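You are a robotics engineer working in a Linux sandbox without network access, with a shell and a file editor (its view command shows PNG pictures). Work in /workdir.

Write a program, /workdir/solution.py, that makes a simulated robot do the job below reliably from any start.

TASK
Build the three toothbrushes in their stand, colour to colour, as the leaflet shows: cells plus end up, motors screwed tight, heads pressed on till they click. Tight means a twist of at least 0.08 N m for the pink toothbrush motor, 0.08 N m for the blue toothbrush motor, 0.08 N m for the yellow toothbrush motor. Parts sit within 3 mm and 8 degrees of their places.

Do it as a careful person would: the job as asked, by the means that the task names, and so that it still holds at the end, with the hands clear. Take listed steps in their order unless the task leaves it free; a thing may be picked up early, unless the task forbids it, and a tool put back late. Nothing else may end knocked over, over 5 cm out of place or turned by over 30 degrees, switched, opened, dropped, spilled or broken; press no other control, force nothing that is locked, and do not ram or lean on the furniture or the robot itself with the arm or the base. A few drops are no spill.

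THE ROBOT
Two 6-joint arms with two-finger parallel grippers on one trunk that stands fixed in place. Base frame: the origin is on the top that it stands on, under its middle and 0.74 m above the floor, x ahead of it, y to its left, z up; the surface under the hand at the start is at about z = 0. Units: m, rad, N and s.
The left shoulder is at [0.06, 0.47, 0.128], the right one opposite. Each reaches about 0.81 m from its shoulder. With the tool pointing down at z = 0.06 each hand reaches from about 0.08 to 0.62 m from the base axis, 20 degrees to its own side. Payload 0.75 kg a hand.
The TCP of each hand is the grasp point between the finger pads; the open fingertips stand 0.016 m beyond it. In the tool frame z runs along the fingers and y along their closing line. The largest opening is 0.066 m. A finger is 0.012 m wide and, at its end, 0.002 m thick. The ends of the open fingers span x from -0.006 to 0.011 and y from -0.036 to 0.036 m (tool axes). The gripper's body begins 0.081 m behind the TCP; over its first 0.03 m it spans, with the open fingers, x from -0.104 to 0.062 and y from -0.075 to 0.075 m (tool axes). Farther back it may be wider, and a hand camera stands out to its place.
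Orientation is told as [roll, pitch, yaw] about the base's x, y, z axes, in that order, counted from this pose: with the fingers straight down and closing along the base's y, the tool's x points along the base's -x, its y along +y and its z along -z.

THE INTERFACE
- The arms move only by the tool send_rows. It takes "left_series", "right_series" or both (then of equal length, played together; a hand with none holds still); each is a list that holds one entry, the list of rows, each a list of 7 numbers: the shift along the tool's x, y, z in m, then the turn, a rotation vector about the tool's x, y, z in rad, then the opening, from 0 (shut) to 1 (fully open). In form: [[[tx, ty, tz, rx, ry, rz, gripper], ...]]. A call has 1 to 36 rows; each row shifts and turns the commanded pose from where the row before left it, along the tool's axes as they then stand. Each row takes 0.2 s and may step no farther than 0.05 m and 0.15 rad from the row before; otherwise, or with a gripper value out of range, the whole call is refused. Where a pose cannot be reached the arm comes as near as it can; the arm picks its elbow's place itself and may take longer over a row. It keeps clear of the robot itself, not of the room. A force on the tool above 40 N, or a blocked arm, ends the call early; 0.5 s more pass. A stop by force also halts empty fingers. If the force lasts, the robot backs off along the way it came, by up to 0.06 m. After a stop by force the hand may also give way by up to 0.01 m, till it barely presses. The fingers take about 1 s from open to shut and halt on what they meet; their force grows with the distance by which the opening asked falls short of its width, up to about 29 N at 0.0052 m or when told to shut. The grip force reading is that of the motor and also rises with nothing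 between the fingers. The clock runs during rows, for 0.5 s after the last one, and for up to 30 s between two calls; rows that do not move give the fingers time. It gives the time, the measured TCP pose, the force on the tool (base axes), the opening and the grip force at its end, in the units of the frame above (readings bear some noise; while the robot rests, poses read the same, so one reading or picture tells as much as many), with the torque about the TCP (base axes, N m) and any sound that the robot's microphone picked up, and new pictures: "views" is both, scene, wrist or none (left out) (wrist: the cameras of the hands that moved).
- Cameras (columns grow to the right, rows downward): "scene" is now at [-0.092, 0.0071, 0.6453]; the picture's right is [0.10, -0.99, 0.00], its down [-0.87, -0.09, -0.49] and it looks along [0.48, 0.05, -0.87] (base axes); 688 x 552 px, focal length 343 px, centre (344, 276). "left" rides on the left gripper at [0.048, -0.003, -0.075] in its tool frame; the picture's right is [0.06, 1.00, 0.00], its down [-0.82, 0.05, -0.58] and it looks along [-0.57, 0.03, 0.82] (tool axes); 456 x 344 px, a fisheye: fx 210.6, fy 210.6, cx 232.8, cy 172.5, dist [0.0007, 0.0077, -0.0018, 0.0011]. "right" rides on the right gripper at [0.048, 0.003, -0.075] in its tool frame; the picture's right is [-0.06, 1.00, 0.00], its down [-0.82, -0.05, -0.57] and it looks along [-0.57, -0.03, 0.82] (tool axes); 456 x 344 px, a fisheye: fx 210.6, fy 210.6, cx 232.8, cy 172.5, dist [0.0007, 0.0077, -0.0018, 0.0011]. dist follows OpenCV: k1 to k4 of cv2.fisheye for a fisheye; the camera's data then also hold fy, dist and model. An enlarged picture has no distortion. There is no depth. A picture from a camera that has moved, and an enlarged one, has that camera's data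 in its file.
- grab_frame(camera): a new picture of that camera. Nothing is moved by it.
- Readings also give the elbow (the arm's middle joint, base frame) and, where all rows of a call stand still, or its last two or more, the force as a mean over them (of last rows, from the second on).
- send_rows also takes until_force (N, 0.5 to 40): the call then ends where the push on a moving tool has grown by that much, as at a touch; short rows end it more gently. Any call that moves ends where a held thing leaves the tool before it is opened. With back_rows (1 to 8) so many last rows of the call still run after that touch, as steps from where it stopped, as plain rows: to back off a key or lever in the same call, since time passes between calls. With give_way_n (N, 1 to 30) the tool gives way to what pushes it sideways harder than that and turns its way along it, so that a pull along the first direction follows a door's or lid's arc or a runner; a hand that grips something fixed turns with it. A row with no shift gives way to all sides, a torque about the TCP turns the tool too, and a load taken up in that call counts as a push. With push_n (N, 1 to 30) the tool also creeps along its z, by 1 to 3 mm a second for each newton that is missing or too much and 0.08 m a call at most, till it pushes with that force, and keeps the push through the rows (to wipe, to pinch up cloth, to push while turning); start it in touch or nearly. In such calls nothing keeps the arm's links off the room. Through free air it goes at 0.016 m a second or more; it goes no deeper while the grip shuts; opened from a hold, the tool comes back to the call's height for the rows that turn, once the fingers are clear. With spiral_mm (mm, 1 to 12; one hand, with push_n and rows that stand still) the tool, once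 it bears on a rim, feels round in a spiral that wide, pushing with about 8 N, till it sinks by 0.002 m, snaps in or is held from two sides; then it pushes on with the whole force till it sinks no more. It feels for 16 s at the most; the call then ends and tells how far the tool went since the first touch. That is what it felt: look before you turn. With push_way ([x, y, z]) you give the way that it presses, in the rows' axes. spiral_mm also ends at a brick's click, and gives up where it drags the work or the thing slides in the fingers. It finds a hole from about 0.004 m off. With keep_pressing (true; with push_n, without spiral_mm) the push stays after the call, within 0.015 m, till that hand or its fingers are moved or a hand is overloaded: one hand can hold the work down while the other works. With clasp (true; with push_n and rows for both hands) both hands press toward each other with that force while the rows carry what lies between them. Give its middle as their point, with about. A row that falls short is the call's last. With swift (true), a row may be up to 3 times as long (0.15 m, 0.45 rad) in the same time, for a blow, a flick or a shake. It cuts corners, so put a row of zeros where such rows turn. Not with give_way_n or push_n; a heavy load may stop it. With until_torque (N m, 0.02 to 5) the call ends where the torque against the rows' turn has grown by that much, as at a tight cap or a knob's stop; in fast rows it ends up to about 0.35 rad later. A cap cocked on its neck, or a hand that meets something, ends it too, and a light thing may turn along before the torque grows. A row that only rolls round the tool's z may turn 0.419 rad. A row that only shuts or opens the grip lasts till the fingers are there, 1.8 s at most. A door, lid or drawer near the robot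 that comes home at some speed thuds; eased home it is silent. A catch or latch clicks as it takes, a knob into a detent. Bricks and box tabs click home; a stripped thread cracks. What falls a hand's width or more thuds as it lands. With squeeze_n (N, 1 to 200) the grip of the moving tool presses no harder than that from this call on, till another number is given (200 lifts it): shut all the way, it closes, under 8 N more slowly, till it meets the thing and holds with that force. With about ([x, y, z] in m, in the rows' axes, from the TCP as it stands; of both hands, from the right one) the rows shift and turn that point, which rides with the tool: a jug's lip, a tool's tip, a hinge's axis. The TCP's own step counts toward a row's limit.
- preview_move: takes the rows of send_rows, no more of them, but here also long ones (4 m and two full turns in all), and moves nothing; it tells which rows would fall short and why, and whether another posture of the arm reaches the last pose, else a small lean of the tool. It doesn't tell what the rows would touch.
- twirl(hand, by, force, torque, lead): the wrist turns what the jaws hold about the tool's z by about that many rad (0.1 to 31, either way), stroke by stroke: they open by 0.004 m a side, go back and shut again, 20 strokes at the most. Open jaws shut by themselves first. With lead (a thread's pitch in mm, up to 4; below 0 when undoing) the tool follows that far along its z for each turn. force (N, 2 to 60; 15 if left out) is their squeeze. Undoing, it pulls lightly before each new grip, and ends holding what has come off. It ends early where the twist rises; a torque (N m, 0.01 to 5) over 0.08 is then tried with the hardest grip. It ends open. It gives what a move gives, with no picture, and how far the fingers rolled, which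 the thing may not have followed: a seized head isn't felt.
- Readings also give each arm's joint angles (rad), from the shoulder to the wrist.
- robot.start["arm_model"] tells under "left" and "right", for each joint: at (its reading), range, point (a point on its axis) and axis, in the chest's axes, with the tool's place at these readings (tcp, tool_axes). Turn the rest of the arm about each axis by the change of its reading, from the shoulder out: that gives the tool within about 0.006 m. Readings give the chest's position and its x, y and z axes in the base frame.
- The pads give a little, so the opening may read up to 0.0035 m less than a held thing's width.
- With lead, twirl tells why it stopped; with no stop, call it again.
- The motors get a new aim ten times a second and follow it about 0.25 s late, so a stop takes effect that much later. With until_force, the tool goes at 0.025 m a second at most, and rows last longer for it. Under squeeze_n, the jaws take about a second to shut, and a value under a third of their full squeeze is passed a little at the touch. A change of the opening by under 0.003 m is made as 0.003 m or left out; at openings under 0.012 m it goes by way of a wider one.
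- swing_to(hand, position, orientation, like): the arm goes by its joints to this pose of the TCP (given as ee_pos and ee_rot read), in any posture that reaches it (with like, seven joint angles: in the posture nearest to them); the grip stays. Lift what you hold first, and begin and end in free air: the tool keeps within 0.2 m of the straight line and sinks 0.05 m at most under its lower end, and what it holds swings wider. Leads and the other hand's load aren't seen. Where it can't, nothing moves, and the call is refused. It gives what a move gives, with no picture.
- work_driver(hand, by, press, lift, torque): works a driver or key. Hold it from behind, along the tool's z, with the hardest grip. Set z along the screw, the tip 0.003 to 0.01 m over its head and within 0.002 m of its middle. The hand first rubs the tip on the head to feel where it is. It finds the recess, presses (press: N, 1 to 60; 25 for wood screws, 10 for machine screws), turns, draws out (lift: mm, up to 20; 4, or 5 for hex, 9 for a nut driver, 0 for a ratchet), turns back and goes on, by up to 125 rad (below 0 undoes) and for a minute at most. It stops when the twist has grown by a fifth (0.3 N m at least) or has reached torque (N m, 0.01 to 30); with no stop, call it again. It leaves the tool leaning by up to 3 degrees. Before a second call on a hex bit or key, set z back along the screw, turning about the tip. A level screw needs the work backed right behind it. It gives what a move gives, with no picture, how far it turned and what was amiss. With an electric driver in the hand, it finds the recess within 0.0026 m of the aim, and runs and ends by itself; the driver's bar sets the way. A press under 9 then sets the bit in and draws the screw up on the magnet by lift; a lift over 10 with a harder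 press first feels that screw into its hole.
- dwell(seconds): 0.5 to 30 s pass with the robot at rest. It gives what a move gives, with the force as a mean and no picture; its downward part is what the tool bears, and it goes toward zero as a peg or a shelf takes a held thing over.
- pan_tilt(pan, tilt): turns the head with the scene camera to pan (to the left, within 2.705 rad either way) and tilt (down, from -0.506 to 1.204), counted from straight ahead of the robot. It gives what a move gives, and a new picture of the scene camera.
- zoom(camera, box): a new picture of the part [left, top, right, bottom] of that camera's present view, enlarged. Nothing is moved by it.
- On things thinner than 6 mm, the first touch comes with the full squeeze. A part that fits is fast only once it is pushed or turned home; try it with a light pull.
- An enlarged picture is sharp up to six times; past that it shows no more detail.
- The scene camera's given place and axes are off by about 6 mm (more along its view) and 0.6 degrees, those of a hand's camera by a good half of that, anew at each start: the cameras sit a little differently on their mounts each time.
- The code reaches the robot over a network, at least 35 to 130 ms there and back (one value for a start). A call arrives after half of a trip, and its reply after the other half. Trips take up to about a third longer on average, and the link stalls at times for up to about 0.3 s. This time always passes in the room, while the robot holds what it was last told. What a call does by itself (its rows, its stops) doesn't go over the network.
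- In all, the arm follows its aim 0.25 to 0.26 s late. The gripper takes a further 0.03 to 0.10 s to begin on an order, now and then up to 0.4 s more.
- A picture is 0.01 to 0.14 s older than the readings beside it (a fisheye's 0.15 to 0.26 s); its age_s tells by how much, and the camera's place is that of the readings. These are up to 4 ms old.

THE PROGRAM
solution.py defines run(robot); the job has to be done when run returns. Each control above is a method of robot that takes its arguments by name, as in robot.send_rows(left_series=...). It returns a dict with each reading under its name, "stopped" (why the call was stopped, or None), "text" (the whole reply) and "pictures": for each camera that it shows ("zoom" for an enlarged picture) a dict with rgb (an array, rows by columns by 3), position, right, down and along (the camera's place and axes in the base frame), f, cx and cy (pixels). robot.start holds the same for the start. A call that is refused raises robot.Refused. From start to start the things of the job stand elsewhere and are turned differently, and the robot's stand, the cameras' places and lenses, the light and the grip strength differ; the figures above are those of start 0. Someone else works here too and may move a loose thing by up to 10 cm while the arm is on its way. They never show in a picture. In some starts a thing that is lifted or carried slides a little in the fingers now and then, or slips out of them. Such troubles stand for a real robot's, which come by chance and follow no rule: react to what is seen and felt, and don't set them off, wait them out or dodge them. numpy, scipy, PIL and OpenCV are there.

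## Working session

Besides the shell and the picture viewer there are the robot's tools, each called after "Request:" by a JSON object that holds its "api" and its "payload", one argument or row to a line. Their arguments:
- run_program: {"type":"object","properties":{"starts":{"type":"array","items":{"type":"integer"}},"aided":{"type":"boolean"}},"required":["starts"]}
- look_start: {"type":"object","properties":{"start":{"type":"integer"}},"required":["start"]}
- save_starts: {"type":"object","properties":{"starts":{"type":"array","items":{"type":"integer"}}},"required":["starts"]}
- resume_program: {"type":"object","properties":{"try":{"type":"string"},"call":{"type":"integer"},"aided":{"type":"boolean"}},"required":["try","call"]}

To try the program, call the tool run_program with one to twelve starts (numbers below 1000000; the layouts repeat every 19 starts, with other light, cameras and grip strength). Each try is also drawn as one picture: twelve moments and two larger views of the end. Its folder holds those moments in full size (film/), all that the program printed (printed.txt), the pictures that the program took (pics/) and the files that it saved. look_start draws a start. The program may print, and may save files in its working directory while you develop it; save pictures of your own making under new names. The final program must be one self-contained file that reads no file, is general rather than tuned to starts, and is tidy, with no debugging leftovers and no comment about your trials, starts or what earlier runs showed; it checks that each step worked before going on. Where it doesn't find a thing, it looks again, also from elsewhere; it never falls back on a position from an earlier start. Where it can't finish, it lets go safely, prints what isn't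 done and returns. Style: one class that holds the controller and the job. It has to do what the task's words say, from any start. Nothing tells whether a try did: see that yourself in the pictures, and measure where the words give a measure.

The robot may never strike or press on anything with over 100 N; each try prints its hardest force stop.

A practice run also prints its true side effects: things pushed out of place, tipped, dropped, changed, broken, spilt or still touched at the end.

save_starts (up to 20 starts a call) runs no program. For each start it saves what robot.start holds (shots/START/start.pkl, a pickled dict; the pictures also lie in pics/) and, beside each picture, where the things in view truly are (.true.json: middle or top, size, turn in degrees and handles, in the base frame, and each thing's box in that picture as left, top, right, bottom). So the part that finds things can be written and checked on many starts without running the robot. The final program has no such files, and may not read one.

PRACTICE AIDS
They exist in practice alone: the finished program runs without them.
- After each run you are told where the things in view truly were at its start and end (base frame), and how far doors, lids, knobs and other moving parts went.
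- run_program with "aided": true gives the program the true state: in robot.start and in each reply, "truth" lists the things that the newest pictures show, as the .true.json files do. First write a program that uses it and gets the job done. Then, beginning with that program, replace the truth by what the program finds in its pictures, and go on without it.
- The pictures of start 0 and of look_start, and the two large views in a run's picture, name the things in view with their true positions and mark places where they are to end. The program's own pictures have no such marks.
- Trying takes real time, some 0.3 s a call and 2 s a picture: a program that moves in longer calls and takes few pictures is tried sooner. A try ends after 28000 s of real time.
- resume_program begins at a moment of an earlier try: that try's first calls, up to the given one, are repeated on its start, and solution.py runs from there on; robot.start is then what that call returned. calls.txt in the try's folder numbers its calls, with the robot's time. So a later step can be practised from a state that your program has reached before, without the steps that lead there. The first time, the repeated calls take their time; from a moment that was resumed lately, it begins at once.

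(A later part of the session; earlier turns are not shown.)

View /workdir/v/a.png

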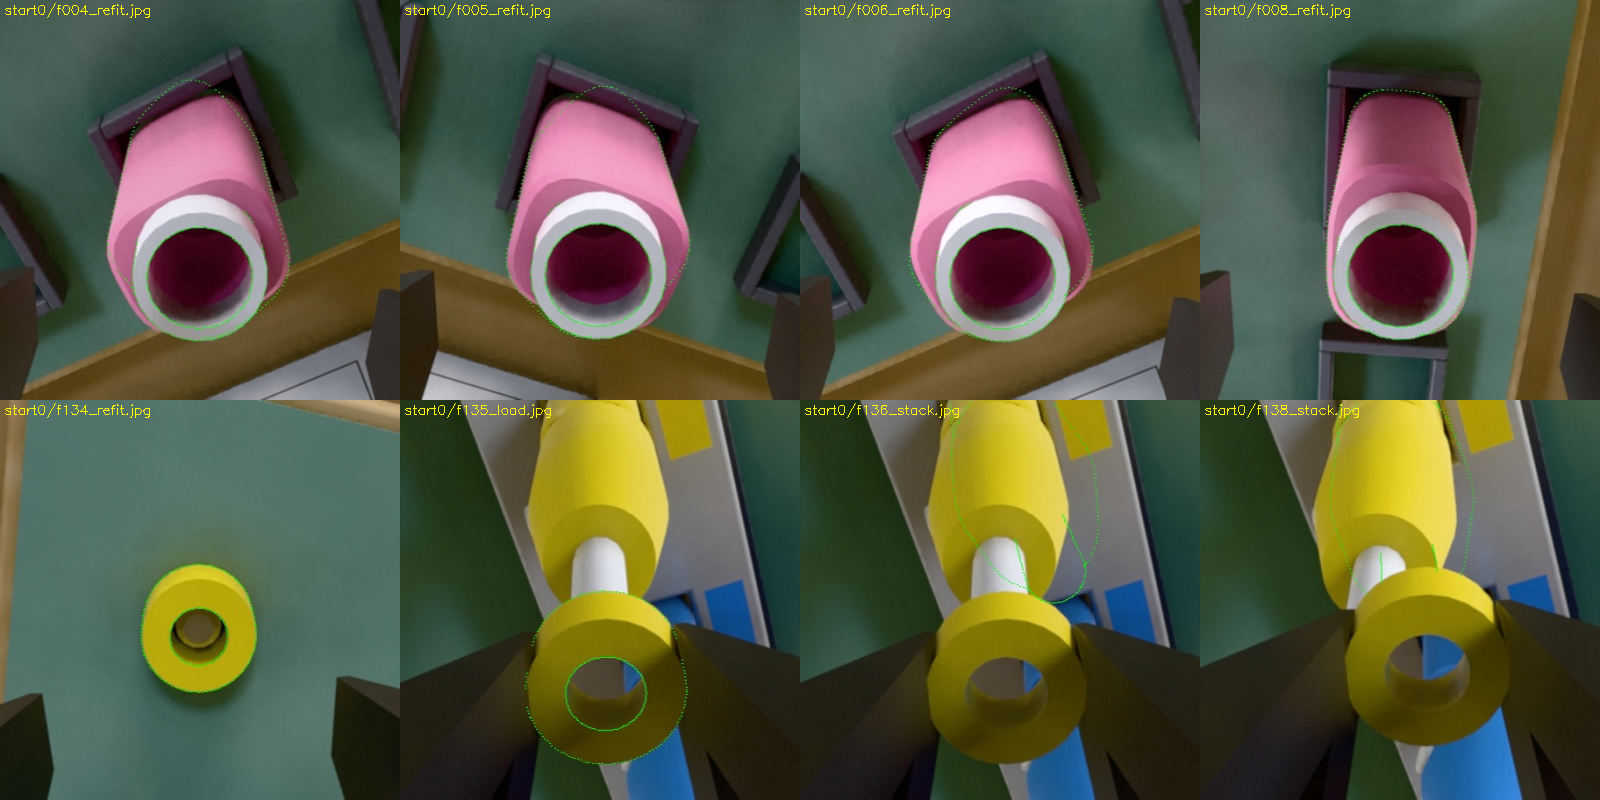

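```bash
cd /workdir && ls && wc -l src/*.py && cat src/a_geometry.py src/b_things.py
```

```text
dev
mont.py
pics
runs
shots
solution.py
src
start0
v
   171 src/a_geometry.py
   125 src/b_things.py
   169 src/c_vision.py
   153 src/d_arm.py
   381 src/e_plan.py
   172 src/f_search.py
   362 src/g_control.py
   245 src/h_handling.py
   121 src/i_job.py
  1899 total
"""Builds three battery toothbrushes in their stand with a two-armed robot.

The world frame is that of the work board: its origin lies on the table under the middle of the stand, y runs along
the stand towards the pink pocket and x points away from the labels. A part's own frame has its origin in the middle
of its foot and z along its axis. Poses are 4 x 4 matrices, units are m, rad and N.
"""
from functools import cache, partial
from itertools import combinations
from types import SimpleNamespace as Record

import cv2
import numpy as np
from scipy.spatial import ConvexHull
from scipy.spatial.transform import Rotation

X, Y, Z = np.eye(3)
PINK, BLUE, YELLOW, PURPLE, WHITE, BLACK, GREEN, WOOD = range(8)
ANY, SHADE = -1, -2


# ---------------------------------------------------------------------------------------------------------------------
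# Poses

def frame(position=(0, 0, 0), axes=np.eye(3)):
    pose = np.eye(4)
    pose[:3, 3], pose[:3, :3] = position, axes
    return pose


def rotation(vector):
    return cv2.Rodrigues(np.asarray(vector, float))[0]


def inverse(pose):
    return frame(-pose[:3, :3].T @ pose[:3, 3], pose[:3, :3].T)


def apply(pose, points):
    return np.asarray(points, float) @ pose[:3, :3].T + pose[:3, 3]


def norm(vectors):
    return np.sqrt(np.sum(np.square(vectors), axis=-1))


def unit(vectors):
    return np.asarray(vectors, float) / np.maximum(norm(vectors), 1e-12)[..., None]


def cross(a, b):
    return a[..., [1, 2, 0]] * b[..., [2, 0, 1]] - a[..., [2, 0, 1]] * b[..., [1, 2, 0]]


def angle_between(a, b):
    return np.arccos(np.clip(unit(a) @ unit(b), -1, 1))


def turn_onto(a, b):
    """The least rotation that takes direction a to direction b."""
    return rotation(unit(cross(a, b)) * angle_between(a, b))


def shifted(pose, shift):
    return frame(pose[:3, 3] + shift, pose[:3, :3])


def nudged(pose, step):
    """The pose shifted by step[:3] and turned about its own origin by step[3:], both in the outer axes."""
    return frame(pose[:3, 3] + step[:3], rotation(step[3:]) @ pose[:3, :3])


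def offset(pose, reference):
    """The step that nudges the reference to the pose."""
    turn = Rotation.from_matrix(pose[:3, :3] @ reference[:3, :3].T).as_rotvec()
    return np.concatenate([pose[:3, 3] - reference[:3, 3], turn])


def flattened(pose):
    return frame(pose[:3, 3] * [1, 1, 0], rotation(np.arctan2(pose[1, 0], pose[0, 0]) * Z))


def lattice(*ranges):
    return np.stack(np.meshgrid(*ranges, indexing='ij'), axis=-1).reshape(-1, len(ranges))


def ramp(value, zero, one):
    return np.clip((value - zero) / (one - zero), 0, 1)


# ---------------------------------------------------------------------------------------------------------------------
# Shapes: convex solids and flat marks, each with its colour and the colour expected beyond its outline.
# A solid of ANY colour is not looked for; it only hides other things.

def solid(points, colour, beyond=ANY):
    points = np.asarray(points, float)
    hull = ConvexHull(points)
    planes, face = np.unique(hull.equations.round(6), axis=0, return_inverse=True)
    face = face.ravel()
    edges = np.array([(*np.delete(hull.simplices[i], k), face[i], face[j]) for i, row in enumerate(hull.neighbors)
                      for k, j in enumerate(row) if i < j and face[i] != face[j]])
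    centre = (points.max(0) + points.min(0)) / 2
    return Record(points=points[hull.vertices], planes=planes, ends=points[edges[:, :2]], faces=edges[:, 2:],
                  centre=centre, radius=norm(points - centre).max(), colour=colour, beyond=beyond)


def mark(corners, facing, colour, beyond):
    """A flat patch of this colour or, with SHADE beyond, a hole in a face of this colour."""
    corners = np.asarray(corners, float)
    return Record(points=corners, planes=None, ends=np.stack([corners, np.roll(corners, -1, 0)], 1), facing=facing,
                  centre=corners.mean(0), colour=colour, beyond=beyond)


def circle(radius, height, at=(0, 0), sides=24):
    angles = np.arange(sides) * 2 * np.pi / sides
    return np.column_stack([at[0] + radius * np.cos(angles), at[1] + radius * np.sin(angles), np.full(sides, height)])


def rounded_square(half_x, half_y, height, power):
    points = circle(1, height, sides=32)
    points[:, :2] = np.sign(points[:, :2]) * np.abs(points[:, :2]) ** (2 / power) * [half_x, half_y]
    return points


def rectangle(xs, ys, height):
    return np.array([(xs[0], ys[0], height), (xs[1], ys[0], height), (xs[1], ys[1], height), (xs[0], ys[1], height)])


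def lathe(profile, colour, beyond=ANY, at=(0, 0)):
    return solid(np.vstack([circle(radius, height, at) for radius, height in profile]), colour, beyond)


def block(xs, ys, zs, colour, beyond=ANY, bevel=0.0):
    corners = np.vstack([rectangle(xs, ys, z) for z in zs])
    inward = np.sign(corners.mean(0) - corners) * bevel
    return solid(np.vstack([corners + inward * (1 - axis) for axis in (X, Y, Z)]), colour, beyond)


def moved(shape, pose):
    if shape.planes is None:
        return mark(apply(pose, shape.points), pose[:3, :3] @ shape.facing, shape.colour, shape.beyond)
    return solid(apply(pose, shape.points), shape.colour, shape.beyond)


def silhouette(shape, eye):
    """The edges that make up the shape's outline as seen from the eye."""
    if shape.planes is None:
        return shape.ends if unit(eye - shape.centre) @ shape.facing > 0.2 else shape.ends[:0]
    front = shape.planes[:, :3] @ eye + shape.planes[:, 3] > 0
    return shape.ends[front[shape.faces[:, 0]] != front[shape.faces[:, 1]]]


def hidden_by(shapes, eye, points, slack=0.0005):
    """Which of the points lie behind or within one of the solids."""
    rays = points - eye
    length = norm(rays)
    hidden = np.zeros(len(points), bool)
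    for shape in shapes:
        if shape.planes is None:
            continue
        towards = shape.centre - eye
        near = towards @ towards - (rays @ towards / length) ** 2 < shape.radius ** 2
        if near.any():
            start = shape.planes[:, :3] @ eye + shape.planes[:, 3] + slack / 2
            slope = rays[near] @ shape.planes[:, :3].T + 1e-12
            crossing = -start / slope
            enter = np.where(slope < 0, crossing, 0).max(1)
            leave = np.where(slope > 0, crossing, np.inf).min(1)
            hidden[near] |= (enter < leave) & (enter < 1 - slack / length[near])
    return hidden


# ---------------------------------------------------------------------------------------------------------------------
# The things of the job

COLOUR_NAMES = {PINK: 'pink', BLUE: 'blue', YELLOW: 'yellow', PURPLE: 'dry'}
POCKET_Y = {PINK: 0.062, BLUE: 0.0, YELLOW: -0.062}
BOARD_HALF, BOARD_TOP, STAND_TOP = np.array([0.095, 0.280]), 0.014, 0.050
HOLDER_Y = (0.135, 0.191, 0.247)


def board_shapes():
    shapes = [block((-0.0301, 0.0301), (-0.0941, 0.0941), (BOARD_TOP, STAND_TOP), WHITE, GREEN, 0.0013),
              block((-0.0343, 0.0343), (-0.0985, 0.0985), (BOARD_TOP, 0.019), ANY),
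              mark(rectangle((-0.092, 0.092), (-0.2769, 0.2769), 0.0143), Z, GREEN, WOOD)]
    for y in HOLDER_Y:
        shapes += [block((0.0451, 0.0749), (y - 0.0168, y + 0.0168), (BOARD_TOP, 0.022), ANY),
                   lathe([(0.0115, BOARD_TOP), (0.0115, 0.028)], BLACK, GREEN, (-0.030, y)),
                   lathe([(0.009, BOARD_TOP), (0.009, 0.024)], BLACK, GREEN, (0.060, -y))]
    for colour, y in POCKET_Y.items():
        front = rectangle((0.0236, 0.0465), (y - 0.0172, y + 0.0172), -0.0301)[:, ::-1]
        shapes += [mark(rectangle((-0.0263, -0.0156), (y - 0.0128, y + 0.0128), STAND_TOP), Z, colour, WHITE),
                   mark(front, -X, colour, WHITE)]
    return shapes


def part_shapes(kind, colour):
    if kind == 'handle':
        body = [rounded_square(0.0111 - inset, 0.0130 - inset, height, 3.2)
                for inset, height in ((0.0016, 0), (0, 0.002), (0, 0.0605), (0.0016, 0.0623))]
        return [solid(np.vstack(body), colour), lathe([(0.0095, 0.0615), (0.0095, 0.070)], WHITE),
                mark(circle(0.0075, 0.070), Z, WHITE, SHADE)]
    if kind == 'cell':
        return [lathe([(0.0071, 0), (0.0071, 0.0338)], PURPLE), lathe([(0.0071, 0.0338), (0.0071, 0.0487)], WHITE)]
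    if kind == 'motor':
        return [lathe([(0.0126, 0), (0.0126, 0.034), (0.009, 0.0598)], colour),
                lathe([(0.004, 0.059), (0.004, 0.080), (0.0024, 0.082)], WHITE)]
    if kind == 'ring':
        return [lathe([(0.009, 0), (0.009, 0.008)], colour), mark(circle(0.0045, 0.008), Z, colour, SHADE),
                mark(circle(0.0045, 0), -Z, colour, SHADE)]
    return [lathe([(0.0071, 0), (0.0071, 0.015)], WHITE), lathe([(0.0071, 0.015), (0.0058, 0.0267)], colour),
            lathe([(0.0058, 0.0267), (0.0032, 0.039)], WHITE), lathe([(0.0032, 0.038), (0.0029, 0.053)], WHITE),
            block((-0.0022, 0.0028), (-0.0053, 0.0053), (0.052, 0.0753), WHITE, bevel=0.001),
            block((-0.011, -0.0022), (-0.0042, 0.0042), (0.0565, 0.0728), colour)]


BOARD = board_shapes()


# The parts in the leaflet's order.
#   bulk      cylinders (radius, from, to) that fill the part
#   grips     where the pads may take it, the best first: the height on the part, the place of its axis beside the
#             pads' middle and along the tool's z, and its width there
#   rim, mouth, seat, home
#             the heights of its foot where it may first touch, where it must be lined up best, where it is let go and
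#             where it ends
#   entry     how far below the mouth it has surely gone in
#   fits      the numbers of the SPINS at which it fits; symmetry: after how many of them it looks the same again
SPINS = np.radians(np.arange(0, 360, 15))
FORMS = {
    'handle': Record(length=0.070, bulk=[(0.013, 0, 0.062), (0.0095, 0.062, 0.070)],
                     grips=[(0.050, 0, 0.009, 0.026), (0.040, 0, 0.009, 0.026)],
                     rim=STAND_TOP, mouth=STAND_TOP, seat=0.026, home=0.026, entry=0.004, fits=[0, 12], symmetry=12),
    'cell': Record(length=0.050, bulk=[(0.007, 0, 0.050)],
                   grips=[(0.042, 0, 0.0115, 0.014), (0.042, 0, 0.0135, 0.014), (0.025, 0, 0.012, 0.014)],
                   rim=0.096, mouth=0.096, seat=0.060, home=0.057, entry=0.004, fits=range(24), symmetry=1),
    'motor': Record(length=0.082, bulk=[(0.0126, 0, 0.045), (0.0105, 0.045, 0.060), (0.004, 0.060, 0.082)],
                    grips=[(0.029, 0, 0.009, 0.025), (0.017, 0, 0.0115, 0.025), (0.042, 0, 0.0115, 0.024),
                           (0.071, 0, 0.012, 0.008)],
                    rim=0.107, mouth=0.096, seat=0.094, home=0.087, entry=0.0013, fits=range(24), symmetry=1),
    'ring': Record(length=0.008, bulk=[(0.009, 0, 0.008)],
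                   grips=[(0.0045, 0, 0.0135, 0.018), (0.0045, -0.0024, 0.0135, 0.018), (0.0045, 0.0024, 0.0135, 0.018)],
                   rim=0.169, mouth=0.169, seat=0.149, home=0.147, entry=0.004, fits=range(24), symmetry=1),
    'head': Record(length=0.075, bulk=[(0.007, 0, 0.035), (0.005, 0.035, 0.052), (0.009, 0.052, 0.075)],
                   grips=[(0.012, 0, 0.009, 0.014), (0.013, 0, 0.0125, 0.014)],
                   rim=0.169, mouth=0.169, seat=0.1555, home=0.1555, entry=0.0022, fits=[0], symmetry=24)}
KINDS = list(FORMS)

# Screwing: the height of the fingertips on the motor, their opening before it, the pitch in mm and the twist in N m.
# Tightening turns the handle to the end of its play in the pocket; the head is set on half way to that.
TWIRL_HEIGHT, TWIRL_OPENING, THREAD_PITCH, TIGHT_TWIST = 0.039, 0.036, 2, 0.12
HEAD_TURN = -0.035


def make_part(kind, colour):
    return Record(kind=kind, colour=colour, name=f'{COLOUR_NAMES[colour]} {kind}', form=FORMS[kind],
                  shapes=part_shapes(kind, colour), pose=None, pocket=None, done=False)


def corners(part, pose):
    return apply(pose, np.vstack([shape.points for shape in part.shapes]))


def over_pocket(pocket, height):
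    return frame((0, POCKET_Y[pocket], height))


def over_handle(part):
    """The part's place in the finished toothbrush, in the handle's frame."""
    return frame((part.form.home - FORMS['handle'].home) * Z)


def ground(points):
    """The height of the board or the table under the points."""
    return np.where(np.all(np.abs(points[..., :2]) < BOARD_HALF, axis=-1), BOARD_TOP, 0.0)


def standing(spots):
    """The poses of a part that stands on these spots."""
    poses = np.tile(np.eye(4), (len(spots), 1, 1))
    poses[:, :2, 3], poses[:, 2, 3] = spots, ground(spots)
    return poses


def lying(form, spots, heading):
    """The poses of a part that lies with its middle over these spots, its top towards the heading and its x down."""
    along, (radius, _, _) = rotation(heading * Z) @ X, form.bulk[0]
    body = max(high for size, _, high in form.bulk if size > 0.75 * radius)
    middles = np.column_stack([spots, np.zeros(len(spots))])
    foot, top = (middles + along * (height - form.length / 2) for height in (0, body))
    foot[:, 2], top[:, 2] = ground(foot) + radius, ground(top) + radius
    poses = np.tile(np.eye(4), (len(spots), 1, 1))
    poses[:, :3, 1], poses[:, :3, 2], poses[:, :3, 3] = cross(Z, along), unit(top - foot), foot
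    poses[:, :3, 0] = cross(poses[:, :3, 1], poses[:, :3, 2])
    return poses
```

```bash
cd /workdir && cat src/c_vision.py src/d_arm.py
```

```text
# ---------------------------------------------------------------------------------------------------------------------
# Pictures

def colour_shares(rgb):
    """How well each pixel matches each of the eight colours, from 0 to 1."""
    hue, saturation, value = cv2.split(cv2.cvtColor(rgb, cv2.COLOR_RGB2HSV))
    hue = np.where(hue < 12, hue + 360, hue)
    lit = ramp(value, 0.10, 0.18)

    def band(a, b, c, d):
        return np.minimum(ramp(hue, a, b), ramp(hue, d, c))
    return np.dstack([
        band(298, 315, 352, 365) * ramp(saturation, 0.15, 0.28) * lit,
        band(188, 198, 224, 236) * ramp(saturation, 0.25, 0.42) * lit,
        band(41, 47, 66, 80) * ramp(saturation, 0.42, 0.62) * lit,
        band(232, 244, 285, 300) * ramp(saturation, 0.22, 0.38) * lit,
        ramp(saturation, 0.27, 0.15) * ramp(value, 0.18, 0.30),
        ramp(value, 0.33, 0.22) * ramp(saturation * value, 0.11, 0.06),
        band(85, 110, 178, 192) * ramp(saturation, 0.10, 0.20) * ramp(value, 0.06, 0.12),
        band(12, 22, 42, 48) * ramp(saturation, 0.18, 0.30) * lit]).astype(np.float32)


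def white_gains(rgb):
    """Channel gains that take the colour cast out of a camera's pictures."""
    _, saturation, value = cv2.split(cv2.cvtColor(rgb, cv2.COLOR_RGB2HSV))
    pale = rgb[(saturation < 55) & (value > 130) & (value < 245)]
    white = np.median(pale, axis=0) if len(pale) > 200 else np.ones(3)
    return white.mean() / white


def told_pose(picture):
    """The camera's pose in the base frame as the robot tells it."""
    u, _, v = np.linalg.svd(np.column_stack([picture['right'], picture['down'], picture['along']]))
    return frame(picture['position'], u @ v)


def make_view(picture, gains, pose):
    """A picture made ready for measuring; covers lists the (shapes, pose) of what may hide things in it."""
    rgb = cv2.GaussianBlur(picture['rgb'].astype(np.float32) * np.float32(gains / 255), (0, 0), 0.6)
    return Record(rgb=rgb, pose=pose, f=picture['f'], centre=np.array([picture['cx'], picture['cy']]) - 0.45,
                  dist=picture['dist'] if picture.get('model') == 'fisheye' else None,
                  size=np.array(rgb.shape[1::-1]), covers=[])


def project(view, points):
    local = (points - view.pose[:3, 3]) @ view.pose[:3, :3]
    if view.dist is None:
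        scale = 1 / np.maximum(local[..., 2], 1e-4)
    else:
        radius = norm(local[..., :2]) + 1e-12
        angle = np.minimum(np.arctan2(radius, local[..., 2]), 1.45)
        scale = angle * np.polyval([*view.dist[::-1], 1], angle ** 2) / radius
    return view.f * scale[..., None] * local[..., :2] + view.centre


def rays(view, pixels):
    """The directions in which the pixels look."""
    flat = (np.asarray(pixels, float) - view.centre) / view.f
    if view.dist is None:
        return unit(np.concatenate([flat, np.ones_like(flat[..., :1])], axis=-1)) @ view.pose[:3, :3].T
    angle = bent = norm(flat)[..., None]
    for _ in range(3):
        angle = bent / np.polyval([*view.dist[::-1], 1], angle ** 2)
    return np.concatenate([unit(flat) * np.sin(angle), np.cos(angle)], axis=-1) @ view.pose[:3, :3].T


def in_picture(view, pixels, margin=3):
    inside = np.all((pixels > margin) & (pixels < view.size - 1 - margin), axis=-1)
    return inside if view.dist is None else inside & (norm(pixels - view.centre) < 1.08 * view.f)


def covered(view, points, covers):
    hidden = np.zeros(len(points), bool)
    for shapes, pose in covers:
        back = inverse(pose)
        hidden |= hidden_by(shapes, apply(back, view.pose[:3, 3]), apply(back, points))
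    return hidden


def outline(view, shapes, pose, covers, spacing):
    """The visible points of the shapes' outlines; rows of point, outward direction, colour, colour beyond, shape."""
    eye = apply(inverse(pose), view.pose[:3, 3])
    rows = [np.zeros((0, 9))]
    for number, shape in enumerate(shapes):
        ends = silhouette(shape, eye)
        if shape.colour == ANY or not len(ends):
            continue
        along = ends[:, 1] - ends[:, 0]
        spans = norm(cross(unit(ends[:, 0] - eye), unit(ends[:, 1] - eye))) * view.f / spacing + 1e-9
        total = np.cumsum(spans)
        at = np.arange(0.5, total[-1], max(1, total[-1] / 160))
        edge = np.searchsorted(total, at)
        points = ends[edge, 1] - along[edge] * ((total[edge] - at) / spans[edge])[:, None]
        outward = unit(cross(points - eye, along[edge]))
        outward *= np.sign(np.sum(outward * (points - shape.centre), axis=1))[:, None]
        if shape.beyond == SHADE:
            outward = -outward
        rows.append(np.hstack([points, outward, np.tile([shape.colour, shape.beyond, number], (len(points), 1))]))
    rows = np.vstack(rows)
    rows = rows[in_picture(view, project(view, apply(pose, rows[:, :3])))]
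    return rows[~covered(view, apply(pose, rows[:, :3]), [(shapes, pose), *view.covers, *covers])]


def find_edges(view, rows, pose, reach, lenience):
    """Searches up to reach pixels across each outline point; gives the edge pixels, normals and qualities.

    With lenience, an edge counts that much although white looks tinted or the same colour lies beyond it.
    """
    points, outward = apply(pose, rows[:, :3]), rows[:, 3:6] @ pose[:3, :3].T
    at = project(view, points)
    tangent = unit(project(view, points + 1e-5 * cross(unit(points - view.pose[:3, 3]), outward)) - at)
    normal = tangent[:, ::-1] * [1, -1]
    normal *= np.sign(np.sum(normal * (project(view, points + 1e-5 * outward) - at), axis=1))[:, None]
    pad, count = 3, 2 * reach + 1
    steps = np.arange(-reach - pad, reach + pad + 1)
    grid = at[:, None] + steps[:, None] * normal[:, None]
    rgb = sum(cv2.remap(view.rgb, (grid + k * tangent[:, None]).astype(np.float32), None, cv2.INTER_LINEAR,
                        borderMode=cv2.BORDER_REPLICATE) for k in (-1, 0, 1)) / 3
    shares = colour_shares(rgb)
    index, colour, beyond = np.arange(len(rows)), rows[:, 6].astype(int), rows[:, 7].astype(int)
    own = shares[index, :, colour]
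    other = np.where((beyond < 0)[:, None], 1 - own, shares[index, :, beyond])
    bright = rgb.max(axis=2) + 0.01
    other = np.maximum(other, (beyond == SHADE)[:, None] * ramp(bright.max(axis=1)[:, None] / bright, 1.15, 1.6))
    own, other = np.maximum(own, lenience * (colour == WHITE)[:, None]), np.maximum(other, lenience)
    slope = norm(rgb[:, 2:] - rgb[:, :-2])
    before, peak, after = (slope[:, pad + k:pad + k + count] for k in (-2, -1, 0))
    quality = (np.maximum(own[:, :count], own[:, 1:count + 1])
               * np.maximum(other[:, 2 * pad:], other[:, 2 * pad - 1:-1])
               * ramp(peak, 0.02, 0.12) * (peak >= before) * (peak >= after) * in_picture(view, grid[:, pad:-pad], 2))
    best = np.argmax(quality * (0.3 + peak) * np.exp(-0.5 * (steps[pad:-pad] / reach) ** 2), axis=1)
    a, b, c = before[index, best], peak[index, best], after[index, best]
    shift = best - reach + np.clip(0.5 * (a - c) / np.minimum(a - 2 * b + c, -1e-6), -0.5, 0.5)
    return at + shift[:, None] * normal, normal, quality[index, best]


def fit(views, shapes, start, spread, reaches=(12, 6, 3, 2), covers=(), spacing=5, lenience=0.0):
    """Moves the shapes from the start pose till their outlines lie on the edges in the views.

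    spread is the covariance of the start pose. The result holds the pose, the information that the edges give on it,
    the number of outline points that met an edge (hits) and their share of all that should be visible.
    """
    pose, weight = start, np.linalg.inv(spread)
    corners = apply(start, np.vstack([shape.points for shape in shapes]))
    views = [view for view in views if in_picture(view, project(view, corners), -20).any()]
    for reach in reaches:
        expected, seen = 0, []
        for view in views:
            rows = outline(view, shapes, pose, covers, spacing)
            expected += len(rows)
            if len(rows):
                pixels, normals, quality = find_edges(view, rows, pose, reach, lenience)
                good = quality > 0.2
                seen.append((view, rows[good], pixels[good], normals[good], quality[good]))
        for scale in (0.6 * reach, 0.3 * reach, max(0.15 * reach, 0.5)):
            information, gradient, hits = np.zeros((6, 6)), np.zeros(6), 0
            for view, rows, pixels, normals, quality in seen:
                points = apply(pose, rows[:, :3])
                moved = np.sum((project(view, points + 1e-5 * np.eye(4, 3)[:, None]) - pixels) * normals, axis=-1)
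                errors, slopes = moved[3], (moved[:3] - moved[3]).T / 1e-5
                slopes = np.hstack([slopes, cross(points - pose[:3, 3], slopes)])
                weighted = slopes.T * quality / (1 + (errors / scale) ** 2) ** 2 / max(scale, 1) ** 2
                information += weighted @ slopes
                gradient += weighted @ errors
                hits += np.sum(np.exp(-errors ** 2 / 2))
            pose = nudged(pose, -np.linalg.solve(information + weight, gradient + weight @ offset(pose, start)))
    return Record(pose=pose, information=information, hits=hits, share=hits / max(expected, 1), seen=seen)


# ---------------------------------------------------------------------------------------------------------------------
# The arms. Joint angles come in two kinds: as read from the motors, and true, with the estimated errors added.

TOOL_DOWN = np.diag([-1.0, 1.0, -1.0])
JOINTS = [0, 1, 3, 4, 5, 6]
JOINT_PLAY = np.array([0.0028, 0.0023, 0.0075, 0.0035, 0.0038, 0.0035])
PLAY_PER_LOAD = np.array([0, 0.0018, 0, 0, 0, 0])
GIVE_PER_LOAD = np.array([0, 0.0030, 0.0023, 0.012, 0.008, 0])
JOG_SCATTER = np.array([0.0012, 0.0020, 0.0015, 0.003, 0.003, 0.003])
BASE, OFFSETS, SAG, EYE, LOCAL = slice(0, 6), slice(6, 12), slice(12, 16), slice(16, 22), slice(22, 28)
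ERROR_SPREAD = np.array([0.012, 0.012, 0.004, 0.010, 0.014, 0.030, 0.008, 0.008, 0.010, 0.040, 0.025, 0.035,
                         0.002, 0.003, 0.006, 0.006, 0.004, 0.004, 0.005, 0.004, 0.004, 0.004,
                         0.0008, 0.0008, 0.001, 0.002, 0.002, 0.002])
BOARD_DRIFT = np.array([0.0004, 0.0004, 0.0002, 0.0005, 0.0005, 0.001])


def tool_reading(reply, name):
    turn = Rotation.from_euler('xyz', reply[name + '_ee_rot']).as_matrix()
    return frame(reply[name + '_ee_pos'], turn @ TOOL_DOWN)


def make_arm(start, name):
    model = start['arm_model'][name]
    points, tcp = np.array(model['point'])[JOINTS], np.array(model['tcp'])
    angles, side = np.array(model['at'])[JOINTS], -np.sign(model['axis'][0][2])
    upper = points[2] - points[1]
    heading = rotation(-side * angles[0] * Z) @ X
    return Record(name=name, side=side, limits=np.array(model['range'])[JOINTS],
                  shoulder=points[1] + start['chest position'], lean=np.arctan2(upper @ heading, upper[2]) - angles[1],
                  lengths=(norm(upper), norm(points[4] - points[2]), norm(tcp - points[4])),
                  eye=inverse(tool_reading(start, name)) @ told_pose(start['pictures'][name]),
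                  base=np.eye(4), errors=np.zeros(len(ERROR_SPREAD)), spread=np.diag(ERROR_SPREAD ** 2), sighted=None,
                  read=None, aim=None, way=np.zeros(6), trim=np.zeros(6), grip=1.0, opening=None, load=None,
                  shunned=[])


def turns(axis, angles):
    skew = cross(np.eye(3), axis)
    angles = np.asarray(angles)[..., None, None]
    return np.eye(3) + np.sin(angles) * skew + (1 - np.cos(angles)) * (skew @ skew)


def links(arm, joints):
    """Elbow, wrist, tool pose and the joints' gravity loads in the base frame, for any number of joint vectors."""
    q = np.moveaxis(joints, -1, 0)
    spin = -arm.side * Z
    waist = turns(spin, q[0])
    upper = (waist @ turns(Y, q[1] + arm.lean))[..., 2] * arm.lengths[0]
    forearm = waist @ turns(Y, q[1] + q[2]) @ turns(spin, q[3])
    axes = forearm @ turns(Y, q[4]) @ turns(spin, q[5])
    fore, hand = forearm[..., 2] * arm.lengths[1], axes[..., 2] * arm.lengths[2]
    tool = np.zeros(q.shape[1:] + (4, 4))
    tool[..., :3, :3], tool[..., :3, 3], tool[..., 3, 3] = axes, arm.shoulder + upper + fore + hand, 1
    moments = (20 * upper + 12.5 * fore + 4.4 * hand, 12.5 * fore + 4.4 * hand, 4.4 * hand, 4.4 * hand)
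    hinges = (waist[..., 1], waist[..., 1], forearm @ spin, forearm[..., 1])
    loads = np.stack([np.sum(hinge * cross(moment, -Z), axis=-1) for hinge, moment in zip(hinges, moments)], axis=-1)
    return Record(elbow=arm.shoulder + upper, wrist=arm.shoulder + upper + fore, tool=tool, loads=loads)


def solve_joints(arm, tools):
    """The joint angles, elbow up, for any number of tool poses in the base frame; out of reach the arm is straight."""
    upper, fore, hand = arm.lengths
    wrist = tools[..., :3, 3] - tools[..., :3, 2] * hand - arm.shoulder
    heading, distance = np.arctan2(wrist[..., 1], wrist[..., 0]), norm(wrist)
    pitch = np.arctan2(norm(wrist[..., :2]), wrist[..., 2])

    def corner(near, far):
        return np.arccos(np.clip((near ** 2 + distance ** 2 - far ** 2) / (2 * near * distance), -1, 1))
    shoulder, forearm = pitch - corner(upper, fore) - arm.lean, pitch + corner(fore, upper)
    rest = np.swapaxes(turns(Z, heading) @ turns(Y, forearm), -1, -2) @ tools[..., :3, :3]
    return np.stack([-arm.side * heading, shoulder, forearm - shoulder,
                     -arm.side * np.arctan2(rest[..., 1, 2], rest[..., 0, 2]),
                     np.arccos(np.clip(rest[..., 2, 2], -1, 1)),
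                     -arm.side * np.arctan2(rest[..., 2, 1], -rest[..., 2, 0])], axis=-1)


def lead(arm, joints):
    """How far the soft joints' aims must lie from these readings, against gravity and friction."""
    loads = np.pad(links(arm, joints).loads, 1)
    return arm.way * (JOINT_PLAY + PLAY_PER_LOAD * np.abs(loads)) - GIVE_PER_LOAD * loads


def rows_to(arm, aim):
    """The rows that take the arm's aim to these joint angles."""
    change = offset(links(arm, aim).tool, links(arm, arm.aim).tool)
    count = int(np.ceil(max(norm(change[:3]) / 0.046, norm(change[3:]) / 0.14, 1)))
    tools, arm.aim = links(arm, np.linspace(arm.aim, aim, count + 1)).tool, aim
    return [[*offset(inverse(a) @ b, np.eye(4)).tolist(), arm.grip] for a, b in zip(tools, tools[1:])]


def joint_errors(arm, joints, errors):
    sag = links(arm, joints).loads * errors[SAG]
    return errors[OFFSETS] + errors[LOCAL] + np.pad(sag, [(0, 0)] * (sag.ndim - 1) + [(1, 1)])


def base_pose(arm, errors):
    """Where the base frame lies in the world, as far as this arm is concerned."""
    return nudged(arm.base @ frame(arm.shoulder), errors[BASE]) @ frame(-arm.shoulder)


def true_joints(arm):
    return arm.read + joint_errors(arm, arm.read, arm.errors)


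def read_joints(arm, joints):
    """What the motors read when the joints truly stand at these angles."""
    return joints - joint_errors(arm, joints - joint_errors(arm, joints, arm.errors), arm.errors)


def tool_pose(arm, joints=None):
    return base_pose(arm, arm.errors) @ links(arm, true_joints(arm) if joints is None else joints).tool


def joints_for(arm, tools):
    return solve_joints(arm, inverse(base_pose(arm, arm.errors)) @ tools)


def eye_pose(arm, errors):
    """The hand camera's pose in the tool frame."""
    return nudged(arm.eye, errors[EYE])


def camera_pose(arm, errors):
    tool = links(arm, arm.read + joint_errors(arm, arm.read, errors)).tool
    return base_pose(arm, errors) @ tool @ eye_pose(arm, errors)


def forget_local_errors(arm):
    """The part of the joint errors that no rule explains fades as the arm moves away from its last sighting."""
    kept = 0.0 if arm.sighted is None else np.exp(-norm(arm.read - arm.sighted) / 1.5)
    fade = np.ones(len(arm.errors))
    fade[LOCAL] = kept
    arm.errors = arm.errors * fade
    arm.spread = arm.spread * np.outer(fade, fade) + np.diag((1 - fade ** 2) * ERROR_SPREAD ** 2)
    arm.spread[BASE, BASE] += np.diag(BOARD_DRIFT ** 2)
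    arm.sighted = arm.read


def error_slopes(arm, seen_pose):
    """How the pose seen_pose(errors) changes with each of the arm's errors."""
    now = seen_pose(arm.errors)
    steps = np.eye(len(arm.errors)) * 1e-6
    return np.column_stack([offset(seen_pose(arm.errors + step), now) / 1e-6 for step in steps])


def learn_errors(arm, slopes, found, information):
    """Kalman update of the arm's errors from a pose that was found this step away from where it was expected."""
    gain = arm.spread @ slopes.T @ np.linalg.solve(np.eye(6) + information @ slopes @ arm.spread @ slopes.T, information)
    arm.errors = arm.errors + gain @ found
    arm.spread = arm.spread - gain @ slopes @ arm.spread
    arm.spread = (arm.spread + arm.spread.T) / 2
```

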